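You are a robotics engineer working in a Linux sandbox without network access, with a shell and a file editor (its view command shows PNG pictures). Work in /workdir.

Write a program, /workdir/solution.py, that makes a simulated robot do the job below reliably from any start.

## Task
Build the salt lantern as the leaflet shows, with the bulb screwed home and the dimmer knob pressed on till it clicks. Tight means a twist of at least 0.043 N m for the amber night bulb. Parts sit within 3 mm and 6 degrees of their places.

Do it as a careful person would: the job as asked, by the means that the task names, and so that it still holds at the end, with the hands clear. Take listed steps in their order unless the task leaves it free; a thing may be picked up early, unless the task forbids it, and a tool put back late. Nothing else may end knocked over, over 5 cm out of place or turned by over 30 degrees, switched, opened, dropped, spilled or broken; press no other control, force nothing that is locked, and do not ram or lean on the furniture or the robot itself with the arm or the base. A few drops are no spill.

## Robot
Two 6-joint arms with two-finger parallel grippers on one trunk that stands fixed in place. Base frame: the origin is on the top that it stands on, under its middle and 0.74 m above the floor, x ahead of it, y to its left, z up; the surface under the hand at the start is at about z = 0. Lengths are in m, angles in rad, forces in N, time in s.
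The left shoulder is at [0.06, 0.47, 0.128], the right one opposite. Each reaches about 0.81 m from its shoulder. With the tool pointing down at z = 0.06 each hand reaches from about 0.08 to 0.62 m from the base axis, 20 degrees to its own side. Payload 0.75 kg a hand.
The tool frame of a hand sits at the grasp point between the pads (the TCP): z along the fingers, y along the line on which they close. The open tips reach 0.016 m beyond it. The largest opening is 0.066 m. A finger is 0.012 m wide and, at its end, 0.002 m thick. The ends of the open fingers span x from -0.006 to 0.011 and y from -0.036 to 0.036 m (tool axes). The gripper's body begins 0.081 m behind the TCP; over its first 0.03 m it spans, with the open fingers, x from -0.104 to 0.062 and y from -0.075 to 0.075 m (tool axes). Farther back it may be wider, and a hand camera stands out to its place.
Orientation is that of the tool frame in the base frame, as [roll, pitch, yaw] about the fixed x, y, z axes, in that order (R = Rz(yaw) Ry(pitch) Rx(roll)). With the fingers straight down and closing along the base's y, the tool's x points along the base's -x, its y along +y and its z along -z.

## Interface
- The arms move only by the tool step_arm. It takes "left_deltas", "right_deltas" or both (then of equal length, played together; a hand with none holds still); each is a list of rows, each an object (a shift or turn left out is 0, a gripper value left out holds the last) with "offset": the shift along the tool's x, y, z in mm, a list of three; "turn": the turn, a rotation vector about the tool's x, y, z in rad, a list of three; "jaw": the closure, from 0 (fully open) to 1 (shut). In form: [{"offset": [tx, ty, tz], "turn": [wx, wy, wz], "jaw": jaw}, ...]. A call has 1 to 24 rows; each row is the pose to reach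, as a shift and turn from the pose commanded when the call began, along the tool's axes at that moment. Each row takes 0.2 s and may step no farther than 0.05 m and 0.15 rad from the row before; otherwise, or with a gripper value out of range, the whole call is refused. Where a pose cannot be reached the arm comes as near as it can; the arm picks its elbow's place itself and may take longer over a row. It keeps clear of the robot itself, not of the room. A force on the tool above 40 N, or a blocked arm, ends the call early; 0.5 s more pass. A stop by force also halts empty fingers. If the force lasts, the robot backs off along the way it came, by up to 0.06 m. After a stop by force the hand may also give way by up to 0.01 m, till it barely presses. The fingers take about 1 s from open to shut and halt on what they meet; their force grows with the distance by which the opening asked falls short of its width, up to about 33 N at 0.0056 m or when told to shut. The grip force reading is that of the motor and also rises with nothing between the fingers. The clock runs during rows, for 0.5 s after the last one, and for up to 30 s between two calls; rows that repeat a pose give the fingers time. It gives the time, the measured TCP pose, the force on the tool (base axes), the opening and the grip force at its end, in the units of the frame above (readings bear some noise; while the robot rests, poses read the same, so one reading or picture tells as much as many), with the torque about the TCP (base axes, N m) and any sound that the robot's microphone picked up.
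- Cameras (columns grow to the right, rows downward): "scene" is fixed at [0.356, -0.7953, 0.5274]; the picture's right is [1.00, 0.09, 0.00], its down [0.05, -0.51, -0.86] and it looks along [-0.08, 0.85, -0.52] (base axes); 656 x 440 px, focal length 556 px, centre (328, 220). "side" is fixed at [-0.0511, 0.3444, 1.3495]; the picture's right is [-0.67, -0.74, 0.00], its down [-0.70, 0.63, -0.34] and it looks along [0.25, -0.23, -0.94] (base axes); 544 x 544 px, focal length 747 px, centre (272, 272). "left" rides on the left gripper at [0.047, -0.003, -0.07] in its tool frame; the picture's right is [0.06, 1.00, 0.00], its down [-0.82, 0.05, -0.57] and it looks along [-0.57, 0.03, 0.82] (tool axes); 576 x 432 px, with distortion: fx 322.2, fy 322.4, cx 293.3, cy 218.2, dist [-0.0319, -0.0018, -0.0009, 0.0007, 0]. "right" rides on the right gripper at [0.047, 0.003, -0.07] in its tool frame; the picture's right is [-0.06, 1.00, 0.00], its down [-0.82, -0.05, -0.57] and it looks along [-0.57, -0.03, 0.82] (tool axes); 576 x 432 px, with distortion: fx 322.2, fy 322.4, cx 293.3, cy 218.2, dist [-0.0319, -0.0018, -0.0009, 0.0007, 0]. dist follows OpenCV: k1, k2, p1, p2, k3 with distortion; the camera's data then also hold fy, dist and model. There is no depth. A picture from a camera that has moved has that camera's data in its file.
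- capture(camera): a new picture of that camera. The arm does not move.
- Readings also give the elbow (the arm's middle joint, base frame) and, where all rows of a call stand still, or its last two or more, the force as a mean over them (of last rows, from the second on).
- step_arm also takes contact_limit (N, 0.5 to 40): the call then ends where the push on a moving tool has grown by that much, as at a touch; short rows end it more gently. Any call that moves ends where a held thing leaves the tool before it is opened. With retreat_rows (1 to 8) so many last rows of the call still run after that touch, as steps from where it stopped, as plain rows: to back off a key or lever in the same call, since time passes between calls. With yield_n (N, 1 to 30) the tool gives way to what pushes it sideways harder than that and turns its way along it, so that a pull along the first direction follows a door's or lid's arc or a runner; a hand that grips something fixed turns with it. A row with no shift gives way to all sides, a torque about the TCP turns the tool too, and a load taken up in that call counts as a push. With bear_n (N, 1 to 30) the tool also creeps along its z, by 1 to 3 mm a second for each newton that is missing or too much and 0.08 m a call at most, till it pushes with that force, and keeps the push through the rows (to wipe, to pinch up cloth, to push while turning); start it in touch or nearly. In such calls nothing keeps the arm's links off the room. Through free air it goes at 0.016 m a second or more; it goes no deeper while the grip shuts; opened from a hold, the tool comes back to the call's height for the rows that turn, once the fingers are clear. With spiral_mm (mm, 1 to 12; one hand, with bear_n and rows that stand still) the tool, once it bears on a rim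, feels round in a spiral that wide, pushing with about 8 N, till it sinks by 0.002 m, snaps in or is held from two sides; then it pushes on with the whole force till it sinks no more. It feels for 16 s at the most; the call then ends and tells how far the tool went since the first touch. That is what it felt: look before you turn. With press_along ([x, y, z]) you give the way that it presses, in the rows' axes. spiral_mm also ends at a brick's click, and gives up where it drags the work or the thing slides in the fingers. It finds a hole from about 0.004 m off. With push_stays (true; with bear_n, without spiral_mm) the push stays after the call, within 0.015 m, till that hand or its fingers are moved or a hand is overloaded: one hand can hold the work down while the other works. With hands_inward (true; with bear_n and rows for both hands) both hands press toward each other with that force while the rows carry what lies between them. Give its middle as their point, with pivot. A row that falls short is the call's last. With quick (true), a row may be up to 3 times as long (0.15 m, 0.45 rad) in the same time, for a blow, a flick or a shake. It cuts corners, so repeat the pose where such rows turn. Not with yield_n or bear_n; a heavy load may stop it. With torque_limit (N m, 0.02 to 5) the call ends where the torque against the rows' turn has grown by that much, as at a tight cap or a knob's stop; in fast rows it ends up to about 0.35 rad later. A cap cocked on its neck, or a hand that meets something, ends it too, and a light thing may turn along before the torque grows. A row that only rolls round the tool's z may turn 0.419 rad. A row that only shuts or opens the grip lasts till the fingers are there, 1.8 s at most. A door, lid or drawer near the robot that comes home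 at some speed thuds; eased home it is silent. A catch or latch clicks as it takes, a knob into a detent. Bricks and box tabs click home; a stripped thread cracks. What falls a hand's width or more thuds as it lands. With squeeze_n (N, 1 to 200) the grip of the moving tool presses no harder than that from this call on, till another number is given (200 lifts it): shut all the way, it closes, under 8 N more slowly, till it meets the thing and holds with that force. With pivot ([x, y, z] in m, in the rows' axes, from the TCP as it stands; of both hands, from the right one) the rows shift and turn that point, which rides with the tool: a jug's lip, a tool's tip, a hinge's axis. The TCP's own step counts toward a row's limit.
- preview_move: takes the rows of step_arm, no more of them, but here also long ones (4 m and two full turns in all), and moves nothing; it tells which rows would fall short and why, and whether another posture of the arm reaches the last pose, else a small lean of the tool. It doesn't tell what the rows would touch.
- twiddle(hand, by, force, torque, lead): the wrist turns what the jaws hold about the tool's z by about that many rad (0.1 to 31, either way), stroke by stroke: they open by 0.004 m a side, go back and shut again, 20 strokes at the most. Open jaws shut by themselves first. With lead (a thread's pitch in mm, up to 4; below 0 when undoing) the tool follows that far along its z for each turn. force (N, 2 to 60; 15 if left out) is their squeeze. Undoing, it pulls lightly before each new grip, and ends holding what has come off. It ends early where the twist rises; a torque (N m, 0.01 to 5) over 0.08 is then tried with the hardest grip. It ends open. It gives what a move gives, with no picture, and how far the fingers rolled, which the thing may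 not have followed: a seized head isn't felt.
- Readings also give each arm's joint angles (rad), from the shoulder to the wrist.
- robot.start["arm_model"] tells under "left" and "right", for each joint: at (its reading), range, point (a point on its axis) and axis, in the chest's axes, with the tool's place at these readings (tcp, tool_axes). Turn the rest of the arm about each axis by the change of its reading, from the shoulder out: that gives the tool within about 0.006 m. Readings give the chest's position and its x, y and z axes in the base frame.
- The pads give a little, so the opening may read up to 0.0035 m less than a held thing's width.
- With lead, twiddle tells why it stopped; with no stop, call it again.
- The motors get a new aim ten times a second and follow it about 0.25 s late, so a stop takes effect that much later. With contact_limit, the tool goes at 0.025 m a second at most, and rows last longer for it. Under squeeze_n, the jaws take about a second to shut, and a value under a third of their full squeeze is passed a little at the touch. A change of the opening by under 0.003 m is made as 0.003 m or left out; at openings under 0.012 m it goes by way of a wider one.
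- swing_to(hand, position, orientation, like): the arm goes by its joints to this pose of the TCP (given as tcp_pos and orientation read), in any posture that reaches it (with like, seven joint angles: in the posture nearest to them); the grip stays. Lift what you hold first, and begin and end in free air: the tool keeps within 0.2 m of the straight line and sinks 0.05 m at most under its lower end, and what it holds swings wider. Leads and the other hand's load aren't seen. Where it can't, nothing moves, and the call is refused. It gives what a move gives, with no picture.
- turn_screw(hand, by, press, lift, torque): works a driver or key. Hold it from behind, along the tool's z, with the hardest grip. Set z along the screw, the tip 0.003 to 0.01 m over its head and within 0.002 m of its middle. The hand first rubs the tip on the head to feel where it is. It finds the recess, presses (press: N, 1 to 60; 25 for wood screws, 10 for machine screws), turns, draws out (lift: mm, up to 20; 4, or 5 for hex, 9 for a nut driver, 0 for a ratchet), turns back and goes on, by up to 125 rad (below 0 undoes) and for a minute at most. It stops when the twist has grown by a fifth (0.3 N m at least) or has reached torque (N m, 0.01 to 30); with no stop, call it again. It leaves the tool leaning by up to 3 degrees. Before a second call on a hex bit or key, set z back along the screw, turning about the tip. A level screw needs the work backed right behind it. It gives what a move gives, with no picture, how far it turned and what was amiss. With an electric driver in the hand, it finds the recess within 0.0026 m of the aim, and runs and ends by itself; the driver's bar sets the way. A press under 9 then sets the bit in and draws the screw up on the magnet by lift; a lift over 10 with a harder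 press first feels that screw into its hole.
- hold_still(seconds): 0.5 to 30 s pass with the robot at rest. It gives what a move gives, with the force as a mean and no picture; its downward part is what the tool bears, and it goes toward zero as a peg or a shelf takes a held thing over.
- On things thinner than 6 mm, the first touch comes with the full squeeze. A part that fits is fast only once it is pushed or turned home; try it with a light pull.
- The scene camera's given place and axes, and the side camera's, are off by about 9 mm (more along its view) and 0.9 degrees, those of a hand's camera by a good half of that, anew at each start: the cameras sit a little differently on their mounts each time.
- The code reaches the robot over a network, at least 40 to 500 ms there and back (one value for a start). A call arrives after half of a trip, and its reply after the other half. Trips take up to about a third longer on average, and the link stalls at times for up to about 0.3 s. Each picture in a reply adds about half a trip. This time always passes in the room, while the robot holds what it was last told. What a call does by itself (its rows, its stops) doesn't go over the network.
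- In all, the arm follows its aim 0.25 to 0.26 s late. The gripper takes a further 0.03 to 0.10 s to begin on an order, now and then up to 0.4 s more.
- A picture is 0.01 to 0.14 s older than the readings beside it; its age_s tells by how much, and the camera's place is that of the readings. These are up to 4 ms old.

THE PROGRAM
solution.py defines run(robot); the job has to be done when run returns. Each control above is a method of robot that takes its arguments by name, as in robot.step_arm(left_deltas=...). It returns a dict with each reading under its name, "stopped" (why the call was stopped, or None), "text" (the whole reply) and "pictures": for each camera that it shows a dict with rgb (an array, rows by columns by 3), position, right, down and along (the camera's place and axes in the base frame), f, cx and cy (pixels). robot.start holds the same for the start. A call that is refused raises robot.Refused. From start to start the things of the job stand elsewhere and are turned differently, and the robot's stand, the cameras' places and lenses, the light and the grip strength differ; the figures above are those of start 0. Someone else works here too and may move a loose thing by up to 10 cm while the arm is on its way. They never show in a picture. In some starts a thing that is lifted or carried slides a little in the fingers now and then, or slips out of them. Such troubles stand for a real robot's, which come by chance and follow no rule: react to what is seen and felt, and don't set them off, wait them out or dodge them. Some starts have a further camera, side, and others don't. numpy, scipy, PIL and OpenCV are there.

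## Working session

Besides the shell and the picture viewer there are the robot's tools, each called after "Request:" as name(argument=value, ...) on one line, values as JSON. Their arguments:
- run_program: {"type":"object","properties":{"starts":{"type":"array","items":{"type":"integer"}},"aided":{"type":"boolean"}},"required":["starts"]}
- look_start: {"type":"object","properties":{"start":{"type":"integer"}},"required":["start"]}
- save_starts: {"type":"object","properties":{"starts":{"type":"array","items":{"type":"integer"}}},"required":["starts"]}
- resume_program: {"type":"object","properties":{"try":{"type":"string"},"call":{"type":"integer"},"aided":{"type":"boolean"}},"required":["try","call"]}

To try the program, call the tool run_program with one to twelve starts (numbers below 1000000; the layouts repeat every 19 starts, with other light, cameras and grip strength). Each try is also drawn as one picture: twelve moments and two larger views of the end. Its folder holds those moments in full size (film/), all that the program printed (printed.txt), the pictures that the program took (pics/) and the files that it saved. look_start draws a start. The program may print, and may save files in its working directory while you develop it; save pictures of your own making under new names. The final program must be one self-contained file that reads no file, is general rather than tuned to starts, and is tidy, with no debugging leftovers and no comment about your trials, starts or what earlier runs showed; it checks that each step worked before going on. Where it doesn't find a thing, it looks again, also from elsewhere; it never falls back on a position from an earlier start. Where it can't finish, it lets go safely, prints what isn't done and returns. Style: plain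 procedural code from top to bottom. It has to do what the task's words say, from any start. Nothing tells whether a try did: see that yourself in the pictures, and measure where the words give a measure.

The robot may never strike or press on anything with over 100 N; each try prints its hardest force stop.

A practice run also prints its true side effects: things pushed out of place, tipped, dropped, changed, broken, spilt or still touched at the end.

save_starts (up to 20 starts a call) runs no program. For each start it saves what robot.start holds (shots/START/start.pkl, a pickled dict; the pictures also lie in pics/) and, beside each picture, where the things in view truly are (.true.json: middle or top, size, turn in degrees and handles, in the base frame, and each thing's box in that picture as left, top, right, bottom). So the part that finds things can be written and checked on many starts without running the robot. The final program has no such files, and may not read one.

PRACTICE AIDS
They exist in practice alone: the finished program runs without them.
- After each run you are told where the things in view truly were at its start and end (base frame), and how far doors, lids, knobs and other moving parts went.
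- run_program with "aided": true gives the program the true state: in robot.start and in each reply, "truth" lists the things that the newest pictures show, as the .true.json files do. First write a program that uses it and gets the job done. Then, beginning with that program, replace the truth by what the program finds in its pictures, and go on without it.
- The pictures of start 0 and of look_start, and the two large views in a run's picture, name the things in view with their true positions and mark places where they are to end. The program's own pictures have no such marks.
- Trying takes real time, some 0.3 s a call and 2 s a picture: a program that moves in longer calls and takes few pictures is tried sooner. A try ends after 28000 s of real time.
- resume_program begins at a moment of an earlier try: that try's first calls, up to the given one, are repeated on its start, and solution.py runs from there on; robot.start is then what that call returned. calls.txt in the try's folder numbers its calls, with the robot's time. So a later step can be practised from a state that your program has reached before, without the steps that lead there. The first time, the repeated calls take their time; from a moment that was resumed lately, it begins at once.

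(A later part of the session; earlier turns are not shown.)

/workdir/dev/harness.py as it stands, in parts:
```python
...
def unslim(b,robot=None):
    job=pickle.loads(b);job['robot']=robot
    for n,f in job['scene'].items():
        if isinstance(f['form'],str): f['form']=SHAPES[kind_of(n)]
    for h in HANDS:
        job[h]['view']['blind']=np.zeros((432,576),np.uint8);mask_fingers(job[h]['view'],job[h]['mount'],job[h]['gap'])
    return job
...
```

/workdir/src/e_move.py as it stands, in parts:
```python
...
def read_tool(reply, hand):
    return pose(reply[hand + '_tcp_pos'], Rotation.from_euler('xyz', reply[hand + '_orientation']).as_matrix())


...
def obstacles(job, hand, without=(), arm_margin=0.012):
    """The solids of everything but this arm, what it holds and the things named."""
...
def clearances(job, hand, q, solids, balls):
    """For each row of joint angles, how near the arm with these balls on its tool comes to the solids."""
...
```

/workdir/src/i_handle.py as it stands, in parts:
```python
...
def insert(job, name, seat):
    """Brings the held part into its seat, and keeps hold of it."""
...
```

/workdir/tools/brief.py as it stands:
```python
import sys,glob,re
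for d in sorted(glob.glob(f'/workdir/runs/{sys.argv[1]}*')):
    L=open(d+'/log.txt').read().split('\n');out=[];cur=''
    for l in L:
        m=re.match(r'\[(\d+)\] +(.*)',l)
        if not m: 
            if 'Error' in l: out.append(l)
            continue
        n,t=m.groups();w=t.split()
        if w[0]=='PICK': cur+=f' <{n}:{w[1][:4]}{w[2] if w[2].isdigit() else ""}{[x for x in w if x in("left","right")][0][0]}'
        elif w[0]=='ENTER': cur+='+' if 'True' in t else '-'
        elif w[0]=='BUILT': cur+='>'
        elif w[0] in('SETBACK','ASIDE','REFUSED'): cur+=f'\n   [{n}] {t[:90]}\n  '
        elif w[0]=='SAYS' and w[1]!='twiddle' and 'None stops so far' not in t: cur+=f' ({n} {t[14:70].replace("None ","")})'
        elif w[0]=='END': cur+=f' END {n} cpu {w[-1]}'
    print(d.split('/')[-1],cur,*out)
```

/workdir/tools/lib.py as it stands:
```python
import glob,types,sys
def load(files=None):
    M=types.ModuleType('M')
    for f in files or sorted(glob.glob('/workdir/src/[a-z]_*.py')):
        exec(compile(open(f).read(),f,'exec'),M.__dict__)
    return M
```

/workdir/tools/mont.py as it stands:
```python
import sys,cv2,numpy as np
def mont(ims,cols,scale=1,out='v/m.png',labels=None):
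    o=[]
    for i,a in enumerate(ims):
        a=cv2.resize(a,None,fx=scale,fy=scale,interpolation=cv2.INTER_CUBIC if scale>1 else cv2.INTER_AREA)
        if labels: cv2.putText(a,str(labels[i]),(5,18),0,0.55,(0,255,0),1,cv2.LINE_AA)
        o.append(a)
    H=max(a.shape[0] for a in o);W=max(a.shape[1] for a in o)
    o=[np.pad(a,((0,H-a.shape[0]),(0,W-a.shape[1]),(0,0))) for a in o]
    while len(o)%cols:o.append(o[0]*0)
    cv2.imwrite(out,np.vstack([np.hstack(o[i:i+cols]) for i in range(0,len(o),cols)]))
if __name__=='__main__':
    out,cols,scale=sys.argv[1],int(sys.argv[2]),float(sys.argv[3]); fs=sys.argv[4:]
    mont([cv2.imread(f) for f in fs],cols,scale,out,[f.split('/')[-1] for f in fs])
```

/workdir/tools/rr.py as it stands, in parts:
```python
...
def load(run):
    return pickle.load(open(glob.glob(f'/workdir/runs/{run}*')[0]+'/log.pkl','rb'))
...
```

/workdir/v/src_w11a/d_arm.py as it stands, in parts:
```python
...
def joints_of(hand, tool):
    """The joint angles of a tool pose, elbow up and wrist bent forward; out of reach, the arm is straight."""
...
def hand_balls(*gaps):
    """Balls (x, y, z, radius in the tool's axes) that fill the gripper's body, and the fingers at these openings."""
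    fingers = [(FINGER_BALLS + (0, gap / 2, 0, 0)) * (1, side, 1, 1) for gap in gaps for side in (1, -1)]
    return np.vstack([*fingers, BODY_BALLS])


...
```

Request:
run_program(starts=[112,113,114,115,116,117,118,119,120,121,122,128], aided=true)

```text
start 112: the program ran to its end; ended at 1356 s after 518 calls; force stops 0; side effects: none; picture: runs/037_start112/film.png
truly, at the start (base frame, m): lantern plinth middle [0.338, -0.05, 0.034], turned -90.0 degrees; brass reflector middle [0.214, -0.293, 0.012], turned 136.0 degrees; grooved post middle [0.371, -0.2, 0.069], turned -90.0 degrees; grooved post middle [0.371, -0.27, 0.069], turned -90.0 degrees; grooved post middle [0.441, -0.2, 0.069], turned -90.0 degrees; grooved post middle [0.441, -0.27, 0.069], turned -90.0 degrees; salt tile middle [0.281, 0.125, 0.056], turned -90.0 degrees; salt tile middle [0.331, 0.125, 0.056], turned -90.0 degrees; salt tile middle [0.381, 0.125, 0.056], turned -90.0 degrees; salt tile middle [0.431, 0.125, 0.056], turned -90.0 degrees; lantern roof middle [0.336, 0.285, 0.026], turned -90.0 degrees; salt dome middle [0.257, -0.424, 0.027], turned 95.0 degrees; amber night bulb middle [0.202, -0.168, 0.013], turned -87.0 degrees; brass dimmer knob middle [0.448, -0.382, 0.014], turned -115.0 degrees; project board middle [0.356, -0.05, 0.011], turned -90.0 degrees; lantern leaflet middle [0.617, -0.079, 0.133], turned -91.0 degrees
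truly, at the end (base frame, m): lantern plinth middle [0.338, -0.052, 0.034], turned -90.0 degrees; grooved post middle [0.302, 0.003, 0.085], turned 90.0 degrees; grooved post middle [0.41, 0.002, 0.085], turned 0.0 degrees; grooved post middle [0.301, -0.105, 0.085], turned 179.0 degrees; grooved post middle [0.41, -0.106, 0.085], turned -90.0 degrees; salt tile middle [0.412, -0.053, 0.086], turned -90.0 degrees; salt tile middle [0.355, -0.108, 0.086], turned 180.0 degrees; salt tile middle [0.299, -0.05, 0.086], turned -90.0 degrees; salt tile middle [0.356, 0.005, 0.086], turned -1.0 degrees; lantern roof middle [0.356, -0.052, 0.144], turned 90.0 degrees; salt dome middle [0.356, -0.051, 0.163], turned 5.0 degrees; amber night bulb middle [0.356, -0.052, 0.078], turned 89.0 degrees; brass dimmer knob middle [0.26, -0.051, 0.044], turned 155.0 degrees
The lantern is built.

start 113: the program ran to its end; ended at 1176 s after 556 calls; force stops 0; side effects: none; picture: runs/037_start113/film.png
truly, at the start (base frame, m): lantern plinth middle [0.252, 0.121, 0.034], turned 95.0 degrees; brass reflector middle [0.202, -0.126, 0.012], turned -172.0 degrees; grooved post middle [0.321, -0.05, 0.069], turned -90.0 degrees; grooved post middle [0.321, -0.12, 0.069], turned -90.0 degrees; grooved post middle [0.391, -0.05, 0.069], turned -90.0 degrees; grooved post middle [0.391, -0.12, 0.069], turned -90.0 degrees; salt tile middle [0.231, 0.275, 0.056], turned -90.0 degrees; salt tile middle [0.281, 0.275, 0.056], turned -90.0 degrees; salt tile middle [0.331, 0.275, 0.056], turned -90.0 degrees; salt tile middle [0.381, 0.275, 0.056], turned -90.0 degrees; lantern roof middle [0.286, 0.435, 0.026], turned -90.0 degrees; salt dome middle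 [0.202, -0.222, 0.027], turned -132.0 degrees; amber night bulb middle [0.352, -0.218, 0.019], turned -90.0 degrees; brass dimmer knob middle [0.32, -0.169, 0.014], turned 109.0 degrees; project board middle [0.306, 0.1, 0.011], turned -90.0 degrees; lantern leaflet middle [0.564, 0.089, 0.133], turned -89.0 degrees
truly, at the end (base frame, m): lantern plinth middle [0.251, 0.122, 0.034], turned 95.0 degrees; brass reflector middle [0.233, 0.12, 0.042], turned -78.0 degrees; grooved post middle [0.282, 0.179, 0.085], turned 5.0 degrees; grooved post middle [0.174, 0.169, 0.085], turned 95.0 degrees; grooved post middle [0.291, 0.071, 0.085], turned -85.0 degrees; grooved post middle [0.184, 0.062, 0.085], turned -175.0 degrees; salt tile middle [0.229, 0.176, 0.086], turned 5.0 degrees; salt tile middle [0.289, 0.124, 0.086], turned -85.0 degrees; salt tile middle [0.238, 0.065, 0.086], turned -176.0 degrees; salt tile middle [0.178, 0.116, 0.086], turned -85.0 degrees; lantern roof middle [0.232, 0.121, 0.144], turned 5.0 degrees; salt dome middle [0.233, 0.122, 0.163], turned -22.0 degrees; amber night bulb middle [0.233, 0.12, 0.078], turned -147.0 degrees; brass dimmer knob middle [0.328, 0.129, 0.044], turned 54.0 degrees; tray middle [0.256, -0.75, 0.018], turned -90.0 degrees; pillow mist middle [0.086, -0.72, 0.046], turned -90.0 degrees
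Setback: the fingers did not get hold of the post.
The lantern is built.

start 114: the program ran to its end; ended at 1143 s after 521 calls; force stops 0; side effects: none; picture: runs/037_start114/film.png
truly, at the start (base frame, m): lantern plinth middle [0.332, 0.027, 0.034], turned -90.0 degrees; brass reflector middle [0.2, -0.251, 0.011], turned 133.0 degrees; grooved post middle [0.364, -0.124, 0.069], turned -90.0 degrees; grooved post middle [0.363, -0.194, 0.069], turned -90.0 degrees; grooved post middle [0.434, -0.124, 0.069], turned -90.0 degrees; grooved post middle [0.433, -0.194, 0.069], turned -90.0 degrees; salt tile middle [0.276, 0.202, 0.056], turned -90.0 degrees; salt tile middle [0.326, 0.202, 0.056], turned -90.0 degrees; salt tile middle [0.376, 0.201, 0.056], turned -90.0 degrees; salt tile middle [0.426, 0.201, 0.056], turned -90.0 degrees; lantern roof middle [0.332, 0.362, 0.026], turned -90.0 degrees; salt dome middle [0.24, -0.346, 0.027], turned 77.0 degrees; amber night bulb middle [0.383, -0.273, 0.019], turned 68.0 degrees; brass dimmer knob middle [0.459, -0.324, 0.014], turned 37.0 degrees; project board middle [0.35, 0.027, 0.011], turned -90.0 degrees; lantern leaflet middle [0.614, 0.08, 0.133], turned -92.0 degrees
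truly, at the end (base frame, m): lantern plinth middle [0.332, 0.027, 0.034], turned -90.0 degrees; brass reflector middle [0.351, 0.027, 0.042], turned -136.0 degrees; grooved post middle [0.405, 0.08, 0.085], turned 0.0 degrees; grooved post middle [0.296, 0.081, 0.085], turned 90.0 degrees; grooved post middle [0.296, -0.027, 0.085], turned 180.0 degrees; grooved post middle [0.404, -0.028, 0.085], turned -90.0 degrees; salt tile middle [0.349, -0.029, 0.086], turned -1.0 degrees; salt tile middle [0.407, 0.026, 0.086], turned -90.0 degrees; salt tile middle [0.35, 0.082, 0.086], turned -1.0 degrees; salt tile middle [0.294, 0.028, 0.086], turned 89.0 degrees; lantern roof middle [0.35, 0.027, 0.144], turned -90.0 degrees; salt dome middle [0.35, 0.028, 0.163], turned -133.0 degrees; amber night bulb middle [0.35, 0.027, 0.078], turned 82.0 degrees; brass dimmer knob middle [0.254, 0.027, 0.044], turned -54.0 degrees
The lantern is built.

start 115: the program ran to its end; ended at 1127 s after 512 calls; force stops 0; side effects: none; picture: runs/037_start115/film.png
truly, at the start (base frame, m): lantern plinth middle [0.304, 0.041, 0.034], turned 12.0 degrees; brass reflector middle [0.218, -0.157, 0.012], turned -29.0 degrees; grooved post middle [0.371, -0.1, 0.069], turned -90.0 degrees; grooved post middle [0.371, -0.17, 0.069], turned -90.0 degrees; grooved post middle [0.441, -0.1, 0.069], turned -90.0 degrees; grooved post middle [0.441, -0.17, 0.069], turned -90.0 degrees; salt tile middle [0.281, 0.225, 0.056], turned -90.0 degrees; salt tile middle [0.331, 0.225, 0.056], turned -90.0 degrees; salt tile middle [0.381, 0.225, 0.056], turned -90.0 degrees; salt tile middle [0.431, 0.225, 0.056], turned -90.0 degrees; lantern roof middle [0.336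, 0.385, 0.026], turned -90.0 degrees; salt dome middle [0.237, -0.296, 0.027], turned -46.0 degrees; amber night bulb middle [0.434, -0.283, 0.019], turned 44.0 degrees; brass dimmer knob middle [0.488, -0.254, 0.014], turned -160.0 degrees; project board middle [0.356, 0.05, 0.011], turned -90.0 degrees; lantern leaflet middle [0.618, 0.028, 0.133], turned -90.0 degrees
truly, at the end (base frame, m): lantern plinth middle [0.303, 0.042, 0.034], turned 12.0 degrees; brass reflector middle [0.3, 0.061, 0.042], turned 58.0 degrees; grooved post middle [0.341, 0.124, 0.085], turned 12.0 degrees; grooved post middle [0.235, 0.102, 0.085], turned 103.0 degrees; grooved post middle [0.258, -0.004, 0.085], turned -168.0 degrees; grooved post middle [0.364, 0.018, 0.085], turned -78.0 degrees; salt tile middle [0.312, 0.005, 0.086], turned -168.0 degrees; salt tile middle [0.355, 0.072, 0.086], turned 102.0 degrees; salt tile middle [0.287, 0.115, 0.086], turned 12.0 degrees; salt tile middle [0.245, 0.049, 0.086], turned -78.0 degrees; lantern roof middle [0.3, 0.06, 0.144], turned -78.0 degrees; salt dome middle [0.3, 0.059, 0.163], turned 144.0 degrees; amber night bulb middle [0.3, 0.06, 0.078], turned -56.0 degrees; brass dimmer knob middle [0.32, -0.034, 0.044], turned -144.0 degrees; pillow mist middle [0.136, -0.77, 0.046], turned -90.0 degrees; tray middle [0.306, -0.8, 0.018], turned -90.0 degrees
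The lantern is built.

start 116: the program ran to its end; ended at 2665 s after 1096 calls; force stops 1, the hardest at 43 N; side effects: lan tile2 is still touched; picture: runs/037_start116/film.png
truly, at the start (base frame, m): lantern plinth middle [0.34, -0.007, 0.034], turned 100.0 degrees; brass reflector middle [0.216, -0.237, 0.012], turned -37.0 degrees; grooved post middle [0.361, -0.15, 0.069], turned -90.0 degrees; grooved post middle [0.362, -0.22, 0.069], turned -90.0 degrees; grooved post middle [0.431, -0.149, 0.069], turned -90.0 degrees; grooved post middle [0.432, -0.219, 0.069], turned -90.0 degrees; salt tile middle [0.269, 0.175, 0.056], turned -90.0 degrees; salt tile middle [0.319, 0.175, 0.056], turned -90.0 degrees; salt tile middle [0.369, 0.175, 0.056], turned -90.0 degrees; salt tile middle [0.419, 0.176, 0.056], turned -90.0 degrees; lantern roof middle [0.323, 0.335, 0.026], turned -90.0 degrees; salt dome middle [0.258, -0.323, 0.027], turned -63.0 degrees; amber night bulb middle [0.482, -0.254, 0.019], turned -106.0 degrees; brass dimmer knob middle [0.394, -0.277, 0.014], turned 101.0 degrees; project board middle [0.345, 0.0, 0.011], turned -90.0 degrees; lantern leaflet middle [0.623, 0.023, 0.133], turned -90.0 degrees
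truly, at the end (base frame, m): lantern plinth middle [0.338, -0.002, 0.034], turned 98.0 degrees; brass reflector middle [0.321, -0.005, 0.042], turned 61.0 degrees; grooved post middle [0.382, -0.051, 0.085], turned -82.0 degrees; grooved post middle [0.366, 0.057, 0.085], turned 9.0 degrees; grooved post middle [0.275, -0.066, 0.085], turned -172.0 degrees; grooved post middle [0.26, 0.041, 0.085], turned 98.0 degrees; salt tile middle [0.376, 0.002, 0.086], turned 98.0 degrees; salt tile middle [0.33, -0.06, 0.086], turned -172.0 degrees; salt tile middle [0.304, -0.453, 0.255], turned -175.0 degrees; salt tile middle [0.265, -0.012, 0.086], turned 97.0 degrees; lantern roof middle [0.323, 0.336, 0.026], turned -90.0 degrees; salt dome middle [0.258, -0.322, 0.027], turned -63.0 degrees; amber night bulb middle [0.321, -0.005, 0.078], turned 151.0 degrees; brass dimmer knob middle [0.416, 0.009, 0.044], turned 64.0 degrees
Setback: the tile does not go in.
Setback: the tile does not go in.
Setback: the tile does not go in.
Setback: the tile has swung in the fingers.
Setback: the tile has swung in the fingers.
Setback: the tile has swung in the fingers.
Setback: the tile has swung in the fingers.
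Setback: the tile does not go in.
Setback: the tile cannot be brought over its place.
Setback: there is no place to put the tile down.
Not done: tile, roof, dome.

start 117: the program ran to its end; ended at 445 s after 197 calls; force stops 0; side effects: none; picture: runs/037_start117/film.png
truly, at the start (base frame, m): lantern plinth middle [0.325, 0.108, 0.034], turned -100.0 degrees; brass reflector middle [0.241, -0.134, 0.012], turned 18.0 degrees; grooved post middle [0.373, -0.054, 0.069], turned -90.0 degrees; grooved post middle [0.373, -0.124, 0.069], turned -90.0 degrees; grooved post middle [0.443, -0.054, 0.069], turned -90.0 degrees; grooved post middle [0.443, -0.124, 0.069], turned -90.0 degrees; salt tile middle [0.284, 0.271, 0.056], turned -90.0 degrees; salt tile middle [0.334, 0.271, 0.056], turned -90.0 degrees; salt tile middle [0.384, 0.271, 0.056], turned -90.0 degrees; salt tile middle [0.434, 0.271, 0.056], turned -90.0 degrees; lantern roof middle [0.339, 0.431, 0.026], turned -90.0 degrees; salt dome middle [0.239, -0.249, 0.027], turned -99.0 degrees; amber night bulb middle [0.383, -0.314, 0.019], turned 155.0 degrees; brass dimmer knob middle [0.204, -0.02, 0.008], turned -113.0 degrees; project board middle [0.358, 0.096, 0.011], turned -90.0 degrees; lantern leaflet middle [0.611, 0.1, 0.133], turned -90.0 degrees
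truly, at the end (base frame, m): lantern plinth middle [0.325, 0.108, 0.034], turned -100.0 degrees; brass reflector middle [0.342, 0.105, 0.042], turned -83.0 degrees; grooved post middle [0.373, -0.054, 0.069], turned -90.0 degrees; grooved post middle [0.373, -0.124, 0.069], turned -90.0 degrees; grooved post middle [0.443, -0.054, 0.069], turned -90.0 degrees; grooved post middle [0.443, -0.124, 0.069], turned -90.0 degrees; salt tile middle [0.284, 0.271, 0.056], turned -90.0 degrees; salt tile middle [0.334, 0.271, 0.056], turned -90.0 degrees; salt tile middle [0.384, 0.271, 0.056], turned -90.0 degrees; salt tile middle [0.434, 0.271, 0.056], turned -90.0 degrees; lantern roof middle [0.339, 0.431, 0.026], turned -90.0 degrees; salt dome middle [0.239, -0.249, 0.027], turned -99.0 degrees; amber night bulb middle [0.319, -0.54, 0.008], turned 90.0 degrees; brass dimmer knob middle [0.248, 0.122, 0.044], turned 147.0 degrees; tray middle [0.306, -0.75, 0.018], turned -90.0 degrees; project board middle [0.358, 0.096, 0.011], turned -90.0 degrees
Setback: the bulb seems to lie where the hands cannot take it.
Setback: the bulb seems to lie where the hands cannot take it.
Setback: the bulb seems to lie where the hands cannot take it.
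Setback: the bulb seems to lie where the hands cannot take it.
Setback: the bulb seems to lie where the hands cannot take it.
Setback: the bulb seems to lie where the hands cannot take it.
Setback: the bulb seems to lie where the hands cannot take it.
Setback: the bulb seems to lie where the hands cannot take it.
Setback: the bulb seems to lie where the hands cannot take it.
Not done: bulb, tightening the bulb, post, post, post, post, tile, tile, tile, tile, roof, dome.

start 118: the program ran to its end; ended at 1402 s after 540 calls; force stops 0; side effects: none; picture: runs/037_start118/film.png
truly, at the start (base frame, m): lantern plinth middle [0.261, 0.007, 0.034], turned -174.0 degrees; brass reflector middle [0.082, -0.208, 0.006], turned 4.0 degrees; grooved post middle [0.321, -0.15, 0.069], turned -90.0 degrees; grooved post middle [0.321, -0.22, 0.069], turned -90.0 degrees; grooved post middle [0.391, -0.15, 0.069], turned -90.0 degrees; grooved post middle [0.391, -0.22, 0.069], turned -90.0 degrees; salt tile middle [0.231, 0.175, 0.056], turned -90.0 degrees; salt tile middle [0.281, 0.175, 0.056], turned -90.0 degrees; salt tile middle [0.331, 0.175, 0.056], turned -90.0 degrees; salt tile middle [0.381, 0.175, 0.056], turned -90.0 degrees; lantern roof middle [0.286, 0.335, 0.026], turned -90.0 degrees; salt dome middle [0.184, -0.365, 0.027], turned 120.0 degrees; amber night bulb middle [0.119, -0.193, 0.013], turned 11.0 degrees; brass dimmer knob middle [0.413, -0.284, 0.014], turned -40.0 degrees; project board middle [0.306, 0.0, 0.011], turned -90.0 degrees; lantern leaflet middle [0.567, 0.03, 0.133], turned -89.0 degrees
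truly, at the end (base frame, m): lantern plinth middle [0.26, 0.008, 0.034], turned -175.0 degrees; brass reflector middle [0.261, -0.01, 0.042], turned -170.0 degrees; grooved post middle [0.321, -0.059, 0.085], turned -85.0 degrees; grooved post middle [0.203, 0.039, 0.085], turned 95.0 degrees; grooved post middle [0.311, 0.049, 0.085], turned 5.0 degrees; grooved post middle [0.214, -0.069, 0.085], turned -175.0 degrees; salt tile middle [0.268, -0.065, 0.086], turned -175.0 degrees; salt tile middle [0.318, -0.004, 0.086], turned 96.0 degrees; salt tile middle [0.257, 0.046, 0.086], turned 5.0 degrees; salt tile middle [0.206, -0.014, 0.086], turned -85.0 degrees; lantern roof middle [0.262, -0.01, 0.144], turned 95.0 degrees; salt dome middle [0.262, -0.01, 0.163], turned -9.0 degrees; amber night bulb middle [0.262, -0.01, 0.078], turned -93.0 degrees; brass dimmer knob middle [0.253, 0.086, 0.044], turned -34.0 degrees
The lantern is built.

start 119: the program ran to its end; ended at 1183 s after 522 calls; force stops 0; side effects: none; picture: runs/037_start119/film.png
truly, at the start (base frame, m): lantern plinth middle [0.315, -0.011, 0.034], turned 96.0 degrees; brass reflector middle [0.134, -0.241, 0.009], turned 23.0 degrees; grooved post middle [0.311, -0.141, 0.069], turned -91.0 degrees; grooved post middle [0.31, -0.211, 0.069], turned -91.0 degrees; grooved post middle [0.381, -0.142, 0.069], turned -91.0 degrees; grooved post middle [0.38, -0.212, 0.069], turned -91.0 degrees; salt tile middle [0.226, 0.185, 0.056], turned -91.0 degrees; salt tile middle [0.276, 0.184, 0.056], turned -91.0 degrees; salt tile middle [0.326, 0.184, 0.056], turned -91.0 degrees; salt tile middle [0.376, 0.183, 0.056], turned -91.0 degrees; lantern roof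 middle [0.283, 0.344, 0.026], turned -91.0 degrees; salt dome middle [0.193, -0.357, 0.027], turned -139.0 degrees; amber night bulb middle [0.314, -0.299, 0.019], turned -86.0 degrees; brass dimmer knob middle [0.342, -0.363, 0.014], turned -178.0 degrees; project board middle [0.298, 0.009, 0.011], turned -91.0 degrees; lantern leaflet middle [0.566, 0.035, 0.133], turned -90.0 degrees
truly, at the end (base frame, m): lantern plinth middle [0.315, -0.012, 0.034], turned 96.0 degrees; brass reflector middle [0.298, -0.013, 0.042], turned 120.0 degrees; grooved post middle [0.346, 0.046, 0.085], turned 6.0 degrees; grooved post middle [0.238, 0.035, 0.085], turned 96.0 degrees; grooved post middle [0.249, -0.073, 0.085], turned -174.0 degrees; grooved post middle [0.357, -0.062, 0.085], turned -83.0 degrees; salt tile middle [0.353, -0.008, 0.086], turned -84.0 degrees; salt tile middle [0.304, -0.069, 0.086], turned -175.0 degrees; salt tile middle [0.242, -0.019, 0.086], turned -84.0 degrees; salt tile middle [0.292, 0.043, 0.086], turned 6.0 degrees; lantern roof middle [0.298, -0.014, 0.144], turned 96.0 degrees; salt dome middle [0.297, -0.014, 0.163], turned 3.0 degrees; amber night bulb middle [0.297, -0.014, 0.078], turned -75.0 degrees; brass dimmer knob middle [0.393, -0.004, 0.044], turned -81.0 degrees
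The lantern is built.

start 120: the program ran to its end; ended at 1281 s after 513 calls; force stops 0; side effects: none; picture: runs/037_start120/film.png
truly, at the start (base frame, m): lantern plinth middle [0.332, 0.053, 0.034], turned -91.0 degrees; brass reflector middle [0.216, -0.159, 0.012], turned 176.0 degrees; grooved post middle [0.363, -0.097, 0.069], turned -91.0 degrees; grooved post middle [0.362, -0.167, 0.069], turned -91.0 degrees; grooved post middle [0.433, -0.098, 0.069], turned -91.0 degrees; grooved post middle [0.432, -0.168, 0.069], turned -91.0 degrees; salt tile middle [0.278, 0.229, 0.056], turned -91.0 degrees; salt tile middle [0.328, 0.228, 0.056], turned -91.0 degrees; salt tile middle [0.378, 0.228, 0.056], turned -91.0 degrees; salt tile middle [0.428, 0.227, 0.056], turned -91.0 degrees; lantern roof middle [0.335, 0.388, 0.026], turned -91.0 degrees; salt dome middle [0.195, -0.256, 0.025], turned 61.0 degrees; amber night bulb middle [0.418, -0.353, 0.019], turned -142.0 degrees; brass dimmer knob middle [0.372, -0.336, 0.014], turned 54.0 degrees; project board middle [0.35, 0.053, 0.011], turned -91.0 degrees; lantern leaflet middle [0.616, 0.064, 0.133], turned -92.0 degrees
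truly, at the end (base frame, m): lantern plinth middle [0.332, 0.054, 0.034], turned -91.0 degrees; brass reflector middle [0.35, 0.054, 0.042], turned 99.0 degrees; grooved post middle [0.405, 0.108, 0.085], turned 0.0 degrees; grooved post middle [0.297, 0.109, 0.085], turned 89.0 degrees; grooved post middle [0.404, -0.001, 0.085], turned -91.0 degrees; grooved post middle [0.295, 0.001, 0.085], turned 180.0 degrees; salt tile middle [0.351, 0.111, 0.086], turned 0.0 degrees; salt tile middle [0.294, 0.056, 0.086], turned 89.0 degrees; salt tile middle [0.407, 0.054, 0.086], turned 89.0 degrees; salt tile middle [0.35, -0.002, 0.086], turned 179.0 degrees; lantern roof middle [0.351, 0.054, 0.144], turned 179.0 degrees; salt dome middle [0.35, 0.055, 0.163], turned -79.0 degrees; brass dimmer knob middle [0.254, 0.055, 0.044], turned -113.0 degrees; pillow mist middle [0.136, -0.77, 0.046], turned -90.0 degrees; tray middle [0.306, -0.8, 0.018], turned -90.0 degrees
The lantern is built.

start 121: the program ran to its end; ended at 1207 s after 542 calls; force stops 0; side effects: none; picture: runs/037_start121/film.png
truly, at the start (base frame, m): lantern plinth middle [0.255, 0.133, 0.034], turned 90.0 degrees; brass reflector middle [0.172, -0.143, 0.012], turned 84.0 degrees; grooved post middle [0.321, -0.05, 0.069], turned -90.0 degrees; grooved post middle [0.321, -0.12, 0.069], turned -90.0 degrees; grooved post middle [0.391, -0.05, 0.069], turned -90.0 degrees; grooved post middle [0.391, -0.12, 0.069], turned -90.0 degrees; salt tile middle [0.231, 0.275, 0.056], turned -90.0 degrees; salt tile middle [0.281, 0.275, 0.056], turned -90.0 degrees; salt tile middle [0.331, 0.275, 0.056], turned -90.0 degrees; salt tile middle [0.381, 0.275,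 0.056], turned -90.0 degrees; lantern roof middle [0.286, 0.435, 0.026], turned -90.0 degrees; salt dome middle [0.21, -0.28, 0.027], turned -162.0 degrees; amber night bulb middle [0.359, -0.288, 0.019], turned -175.0 degrees; brass dimmer knob middle [0.179, -0.058, 0.014], turned -143.0 degrees; project board middle [0.306, 0.1, 0.011], turned -90.0 degrees; lantern leaflet middle [0.563, 0.184, 0.133], turned -89.0 degrees
truly, at the end (base frame, m): lantern plinth middle [0.254, 0.133, 0.034], turned 90.0 degrees; brass reflector middle [0.236, 0.133, 0.042], turned -50.0 degrees; grooved post middle [0.29, 0.187, 0.085], turned 0.0 degrees; grooved post middle [0.29, 0.079, 0.085], turned -90.0 degrees; grooved post middle [0.182, 0.187, 0.085], turned 89.0 degrees; grooved post middle [0.181, 0.079, 0.085], turned 180.0 degrees; salt tile middle [0.293, 0.133, 0.086], turned -90.0 degrees; salt tile middle [0.179, 0.134, 0.086], turned -91.0 degrees; salt tile middle [0.236, 0.188, 0.086], turned -1.0 degrees; salt tile middle [0.236, 0.076, 0.086], turned 180.0 degrees; lantern roof middle [0.236, 0.133, 0.144], turned -1.0 degrees; salt dome middle [0.236, 0.133, 0.163], turned 50.0 degrees; amber night bulb middle [0.236, 0.133, 0.078], turned -157.0 degrees; brass dimmer knob middle [0.332, 0.133, 0.044], turned -54.0 degrees; lantern leaflet middle [0.563, 0.184, 0.133], turned -89.0 degrees; tray middle [0.256, -0.75, 0.018], turned -90.0 degrees
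The lantern is built.

start 122: the program ran to its end; ended at 1314 s after 574 calls; force stops 0; side effects: none; picture: runs/037_start122/film.png
truly, at the start (base frame, m): lantern plinth middle [0.331, -0.048, 0.034], turned -112.0 degrees; brass reflector middle [0.107, -0.251, 0.006], turned 134.0 degrees; grooved post middle [0.371, -0.2, 0.069], turned -90.0 degrees; grooved post middle [0.371, -0.269, 0.069], turned -90.0 degrees; grooved post middle [0.441, -0.2, 0.069], turned -90.0 degrees; grooved post middle [0.441, -0.269, 0.069], turned -90.0 degrees; salt tile middle [0.281, 0.125, 0.056], turned -90.0 degrees; salt tile middle [0.331, 0.125, 0.056], turned -90.0 degrees; salt tile middle [0.381, 0.125, 0.056], turned -90.0 degrees; salt tile middle [0.431, 0.125, 0.056], turned -90.0 degrees; lantern roof middle [0.336, 0.285, 0.026], turned -90.0 degrees; salt dome middle [0.222, -0.399, 0.027], turned -175.0 degrees; amber night bulb middle [0.314, -0.3, 0.019], turned -28.0 degrees; brass dimmer knob middle [0.355, -0.377, 0.014], turned -175.0 degrees; project board middle [0.356, -0.049, 0.011], turned -90.0 degrees; lantern leaflet middle [0.621, -0.09, 0.133], turned -90.0 degrees
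truly, at the end (base frame, m): lantern plinth middle [0.331, -0.048, 0.034], turned -112.0 degrees; brass reflector middle [0.348, -0.055, 0.042], turned 22.0 degrees; grooved post middle [0.318, 0.016, 0.085], turned 68.0 degrees; grooved post middle [0.377, -0.126, 0.085], turned -112.0 degrees; grooved post middle [0.277, -0.084, 0.085], turned 158.0 degrees; grooved post middle [0.418, -0.025, 0.085], turned -23.0 degrees; salt tile middle [0.326, -0.107, 0.086], turned 157.0 degrees; salt tile middle [0.399, -0.076, 0.086], turned -112.0 degrees; salt tile middle [0.296, -0.034, 0.086], turned 68.0 degrees; salt tile middle [0.368, -0.002, 0.086], turned -22.0 degrees; lantern roof middle [0.348, -0.054, 0.144], turned 158.0 degrees; salt dome middle [0.349, -0.055, 0.163], turned 73.0 degrees; amber night bulb middle [0.348, -0.055, 0.078], turned -6.0 degrees; brass dimmer knob middle [0.259, -0.019, 0.044], turned 71.0 degrees
The lantern is built.

start 128: the program ran to its end; ended at 1264 s after 509 calls; force stops 0; side effects: none; picture: runs/037_start128/film.png
truly, at the start (base frame, m): lantern plinth middle [0.328, 0.056, 0.034], turned -89.0 degrees; brass reflector middle [0.225, -0.187, 0.012], turned 37.0 degrees; grooved post middle [0.363, -0.093, 0.069], turned -89.0 degrees; grooved post middle [0.364, -0.163, 0.069], turned -89.0 degrees; grooved post middle [0.433, -0.092, 0.069], turned -89.0 degrees; grooved post middle [0.434, -0.162, 0.069], turned -89.0 degrees; salt tile middle [0.269, 0.23, 0.056], turned -89.0 degrees; salt tile middle [0.319, 0.231, 0.056], turned -89.0 degrees; salt tile middle [0.369, 0.232, 0.056], turned -89.0 degrees; salt tile middle [0.419, 0.233, 0.056], turned -89.0 degrees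; lantern roof middle [0.321, 0.391, 0.026], turned -89.0 degrees; salt dome middle [0.221, -0.302, 0.027], turned 141.0 degrees; amber night bulb middle [0.304, -0.352, 0.019], turned 36.0 degrees; brass dimmer knob middle [0.386, -0.334, 0.014], turned 146.0 degrees; project board middle [0.346, 0.056, 0.011], turned -89.0 degrees; lantern leaflet middle [0.617, 0.043, 0.133], turned -89.0 degrees
truly, at the end (base frame, m): lantern plinth middle [0.328, 0.057, 0.034], turned -89.0 degrees; brass reflector middle [0.346, 0.058, 0.042], turned 127.0 degrees; grooved post middle [0.399, 0.112, 0.085], turned 1.0 degrees; grooved post middle [0.291, 0.11, 0.085], turned 91.0 degrees; grooved post middle [0.401, 0.004, 0.085], turned -89.0 degrees; grooved post middle [0.293, 0.002, 0.085], turned -179.0 degrees; salt tile middle [0.403, 0.059, 0.086], turned -89.0 degrees; salt tile middle [0.345, 0.113, 0.086], turned 2.0 degrees; salt tile middle [0.289, 0.057, 0.086], turned 91.0 degrees; salt tile middle [0.348, 0.001, 0.086], turned -179.0 degrees; lantern roof middle [0.346, 0.057, 0.144], turned -179.0 degrees; salt dome middle [0.346, 0.057, 0.163], turned -67.0 degrees; amber night bulb middle [0.346, 0.057, 0.078], turned 152.0 degrees; brass dimmer knob middle [0.25, 0.055, 0.044], turned -123.0 degrees; tray middle [0.306, -0.8, 0.018], turned -90.0 degrees
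The lantern is built.
```

```bash
cd /workdir; python3 tools/brief.py 037_ | cut -c1-420; python3 tools/audit.py 037_
```

```text
037_start112  <37:knobr+> (82 heard: snap) <83:reflr+> <120:bulbl <137:bulbr+> <204:post3r+> <236:post2r+> <267:post1r+> <298:post0r+> <328:tile0r+> <364:tile1r+> <399:tile2l+> <431:tile3l+> <461:roofl+> <490:domer+> END 518 cpu 80.90
037_start113  <33:knobr-+> (86 heard: snap) <87:refll+> <123:bulbr <136:bulbl+> <207:post2l+> <239:post1l (243 left hand out of reach, approached as far as the ar) (245 left hand out of reach, approached as far as the ar) (247 left hand out of reach, approached as far as the ar) (248 left hand out of reach, approached as far as the ar) (250 left hand out of reach, approached as far as the ar)
   [250] SETBACK post the fingers did not get hold of the post
   <254:post3r+> <288:post1r+> <317:post0r+> <348:tile0l+> <385:tile3l+> <416:tile2l+> <451:tile1l+> <483:roofl-+> <525:domer+> END 556 cpu 75.80
037_start114  <33:knobr+> (77 heard: snap) <78:reflr+> <108:bulbr <122:bulbl+> <193:post2r+> <225:post3r+> <258:post0r+> <289:post1r+> <320:tile0l+> <357:tile1l+> <393:tile2l+> <427:tile3l+> <457:roofl+> <485:domer+> END 521 cpu 82.82
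037_start115  <35:knobr+> (75 heard: snap) <76:reflr+> <109:bulbr <123:bulbl+> <187:post2l+> <221:post3r+> <253:post0r+> <289:post1r+> <319:tile0l+> <354:tile1l+> <386:tile2l+> <419:tile3l+> <451:roofl+> <478:domer+> END 512 cpu 73.57
037_start116  <38:knobr+> (82 heard: snap) <83:reflr+> <114:bulbr <128:bulbl+> <192:post3r+> <225:post0r+> <256:post2r+> <285:post1r+> <319:tile1l <334:tile1r+> <374:tile0l+> <411:tile3l+> <449:tile2l <462:tile2r------
   [545] SETBACK tile the tile does not go in
  ------
   [609] SETBACK tile the tile does not go in
  ------
   [677] SETBACK tile the tile does not go in
  --
   [702] SETBACK tile the tile has swung in the fingers
   <708:tile2l <725:tile2r-----
   [798] SETBACK tile the tile has swung in the fingers
   <804:tile2l <822:tile2r---
   [873] SETBACK tile the tile has swung in the fingers
   <878:tile2l <895:tile2r-----
   [963] SETBACK tile the tile has swung in the fingers
   <970:tile2l <987:tile2r------
   [1071] SETBACK tile the tile does not go in
   (1088 stopped in row 3 (right hand): the force on the tool pas)
   [1092] SETBACK tile the tile cannot be brought over its place
  
   [1092] ASIDE tile 2
  
   [1092] SETBACK aside there is no place to put the tile down
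   END 1096 cpu 271.30
037_start117  <38:knobl+> (82 heard: snap) <83:refll+>
   [139] SETBACK bulb the bulb seems to lie where the hands cannot take it
  
   [146] SETBACK bulb the bulb seems to lie where the hands cannot take it
  
   [153] SETBACK bulb the bulb seems to lie where the hands cannot take it
  
   [160] SETBACK bulb the bulb seems to lie where the hands cannot take it
  
   [168] SETBACK bulb the bulb seems to lie where the hands cannot take it
  
   [175] SETBACK bulb the bulb seems to lie where the hands cannot take it
  
   [182] SETBACK bulb the bulb seems to lie where the hands cannot take it
  
   [189] SETBACK bulb the bulb seems to lie where the hands cannot take it
  
   [196] SETBACK bulb the bulb seems to lie where the hands cannot take it
   END 197 cpu 80.56
037_start118  <55:knobr+> (98 heard: snap) <99:reflr+> <136:bulbr <149:bulbl+> <214:post1r+> <245:post3r+> <278:post0r+> <308:post2r+> <336:tile0r+> <368:tile1l+> <401:tile3l+> <439:tile2l+> <473:roofl+> <502:domer+> END 540 cpu 91.80
037_start119  <32:knobr+> (71 heard: snap) <72:reflr+> <105:bulbr <120:bulbl+> <188:post2r+> <220:post3r+> <251:post1r+> <283:post0r+> <311:tile1r-+> <353:tile0l+> <388:tile2l+> <427:tile3l+> <461:roofl+> <490:domer+> END 522 cpu 77.13
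037_start120  <35:knobr+> (74 heard: snap) <75:reflr+> <108:bulbr <122:bulbl+> <191:post2l+> <226:post3r+> <255:post1r+> <285:post0r+> <317:tile3l+> <348:tile2l+> <379:tile0l+> <411:tile1l+> <447:roofl+> <480:domer+> END 513 cpu 75.35
037_start121  <40:knobl+> (87 heard: snap) <89:reflr+> <121:bulbr <133:bulbl+> <201:post2l+> <235:post1l+> <271:post3r+> <301:post0r+> <333:tile2l+> <371:tile1l+> <402:tile3l-+> <444:tile0l+> <479:roofl+> <511:domer+> END 542 cpu 73.55
037_start122  <34:knobr--+> (97 heard: snap) <98:reflr+> <131:bulbr <145:bulbl <163:bulbr+> <228:post2r+> <261:post0r+> <290:post1r+> <323:post3r+> <352:tile0r-+> <395:tile1l <408:tile1r+> <444:tile2l+> <481:tile3l+> <514:roofl+> <544:domer+> END 574 cpu 91.03
037_start128  <31:knobr+> (72 heard: snap) <73:reflr+> <106:bulbr <120:bulbl+> <189:post2l+> <219:post3r+> <250:post1r+> <281:post0r+> <311:tile3l+> <346:tile0l+> <379:tile1l+> <411:tile2l+> <443:roofl+> <472:domer+> END 509 cpu 85.36
037_start112 426l:post2:1.4
037_start113 458l:post2:3.4 459l:post2:2.3 460l:post2:2.3
037_start114 131r:left:-0.6 385l:post2:3.9 388l:post2:3.5
037_start115 116r:post0:3.3 117r:post0:3.1 118r:post0:3.1 361l:post2:3.6 362l:post2:3.6
037_start116 45r:post3:3.8 46r:post3:3.6 47r:post3:3.6 902r:left:-2.0 903r:left:-3.4 904r:left:-3.3 905l:right:-3.9 1081r:post0:-7.0 1081r:tile3:-5.3 1082r:post0:-6.4 1082r:tile3:-2.7 1083r:post0:-6.4 1083r:tile3:-2.7 1084r:post0:-6.7 1084r:tile3:-3.0 1085r:post0:-7.0 1085r:tile3:-3.0 1088r:post0:-6.8 1088r:tile3:-3.0 1089r:post0:-7.0 1089r:tile3:-3.2 1090r:post0:-7.4 1090r:tile3:-3.1 1093r:post0:-6.0 1093r:tile3:-2.8
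037_start117 
037_start118 
037_start119 380l:post2:3.3 383l:post2:3.3
037_start120 341l:post0:2.2 344l:post0:2.5
037_start121 227l:right:2.3 230l:right:2.2 377l:post2:3.3 378l:post2:2.2 379l:post2:2.2
037_start122 474l:post2:2.8 477l:post2:2.6
037_start128 342l:post0:0.2
```

```bash
cd /workdir; grep -n -E "FOUND|SETBACK|BUILT|PICK" runs/037_start117/log.txt | cut -c1-160 | head -40; grep -n "MARK" runs/037_start116/log.txt | tail -30 | cut -c1-60 | head -14
```

```text
1:[15] FOUND reflector [ 236.2 -135.3    5.9] 0.95/124
2:[17] FOUND dome [ 233.5 -250.2    5.8] 1.00/83
3:[19] FOUND bulb [ 350.4 -299.8   16.8] 0.94/85
4:[19] FOUND knob [204.3 -24.3   4.3] 0.93/60
6:[38] PICK knob left tilt 0 z 12
24:[68] BUILT knob 0 [ 0.2 -0.   2.   0.4 -1.5 -0. ] 0.83/134
32:[83] PICK reflector left tilt 20 z 11
49:[111] BUILT reflector 0 [-0.1 -0.1  0.5 -0.1  0.1 -0. ] 0.88/187
51:[139] FOUND bulb [ 282.6 -542.2   13.6] 0.97/60
52:[139] SETBACK bulb the bulb seems to lie where the hands cannot take it
56:[146] SETBACK bulb the bulb seems to lie where the hands cannot take it
60:[153] SETBACK bulb the bulb seems to lie where the hands cannot take it
65:[160] SETBACK bulb the bulb seems to lie where the hands cannot take it
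69:[168] SETBACK bulb the bulb seems to lie where the hands cannot take it
74:[175] SETBACK bulb the bulb seems to lie where the hands cannot take it
78:[182] SETBACK bulb the bulb seems to lie where the hands cannot take it
82:[189] SETBACK bulb the bulb seems to lie where the hands cannot take it
86:[196] SETBACK bulb the bulb seems to lie where the hands cannot take it
131:[284] MARK step 9 cpu 54.62 wall 844.11
137:[297] MARK post 1 held cpu 55.64 wall 870.58
146:[313] MARK post 1 in cpu 57.69 wall 926.35
148:[317] MARK step 10 cpu 58.09 wall 933.74
160:[348] MARK tile 1 held cpu 64.48 wall 1015.64
173:[368] MARK tile 1 in cpu 66.53 wall 1082.32
175:[372] MARK step 11 cpu 66.89 wall 1089.63
181:[385] MARK tile 0 held cpu 68.05 wall 1115.78
195:[405] MARK tile 0 in cpu 72.03 wall 1187.10
197:[409] MARK step 12 cpu 72.38 wall 1194.91
203:[422] MARK tile 3 held cpu 73.72 wall 1224.28
217:[443] MARK tile 3 in cpu 77.25 wall 1308.37
219:[447] MARK step 13 cpu 77.61 wall 1316.49
235:[478] MARK tile 2 held cpu 81.94 wall 1392.75
```

View /workdir/runs/037_start117/film.png

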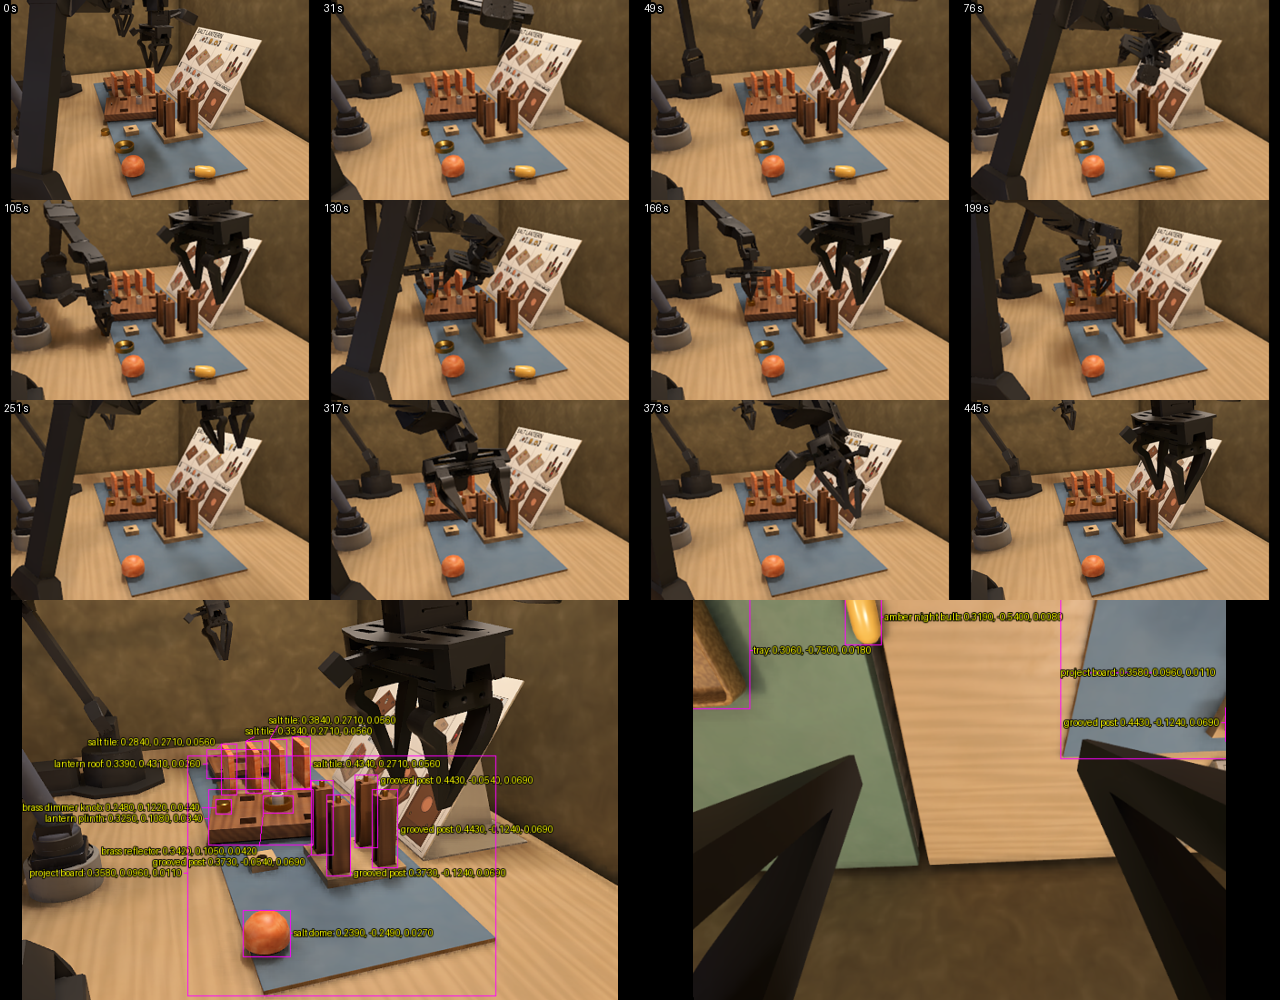

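```bash
cd /workdir; cat > /tmp/t6.py <<'E'
import sys;sys.path.insert(0,'/workdir/tools')
from rr import *
import json
np.set_printoptions(precision=3,suppress=True,linewidth=160)
D=load('037_start117');job=unslim([l for l in D['looks'] if l[0]<60][-1][3])
s=obstacles(job,'right',[o for o in job['scene'] if o!='bulb']);last=None;best=9
for n,nm,args,r in D['calls']:
    if n>140: break
    b=[t for t in r.get('truth',[]) if 'bulb' in t['name']]
    if b and b[0]['centre']!=last: last=b[0]['centre'];print(n,r.get('time'),last,b[0]['yaw'])
    if 'right_tcp_pos' in r:
        best=min(best,clearances(job,'right',joints_of('right',read_tool(r,'right')),s,hand_balls(r['right_finger_gap']))[0])
print('least clearance to bulb',best)
seen={}
for f in sorted(glob.glob('shots/*/pics/*.true.json')):
    T=json.load(open(f));T=T if isinstance(T,list) else T.get('things',T)
    st=f.split('/')[1]
    for t in T: seen.setdefault(st,{})[t['name']]=t
for st,d in list(seen.items()):
    by=d['project board']['centre'][1] if 'project board' in d else None
    print(st,by,[(n,np.round(t['centre'],2).tolist(),t.get('size')) for n,t in d.items() if t['centre'][1]<-0.5])
E
python3 /tmp/t6.py 2>&1 | cut -c1-220 | head -50
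```

```text
1 0.8 [0.383, -0.314, 0.019] 155.0
59 136.3 [0.381, -0.318, 0.019] -117.0
60 None [0.381, -0.319, 0.019] -117.0
61 None [0.38, -0.321, 0.019] -116.0
62 138.4 [0.319, -0.54, 0.008] 90.0
least clearance to bulb 0.17940281560494264
0 0.026 []
1 0.05 []
10 0.003 []
11 0.0 []
12 0.048 []
13 0.108 []
14 0.057 []
15 0.0 []
16 -0.05 []
17 -0.05 []
18 0.1 []
2 0.0 []
3 0.096 []
4 0.0 []
5 0.009 []
6 0.053 []
7 0.1 []
8 -0.049 []
9 0.01 []
```

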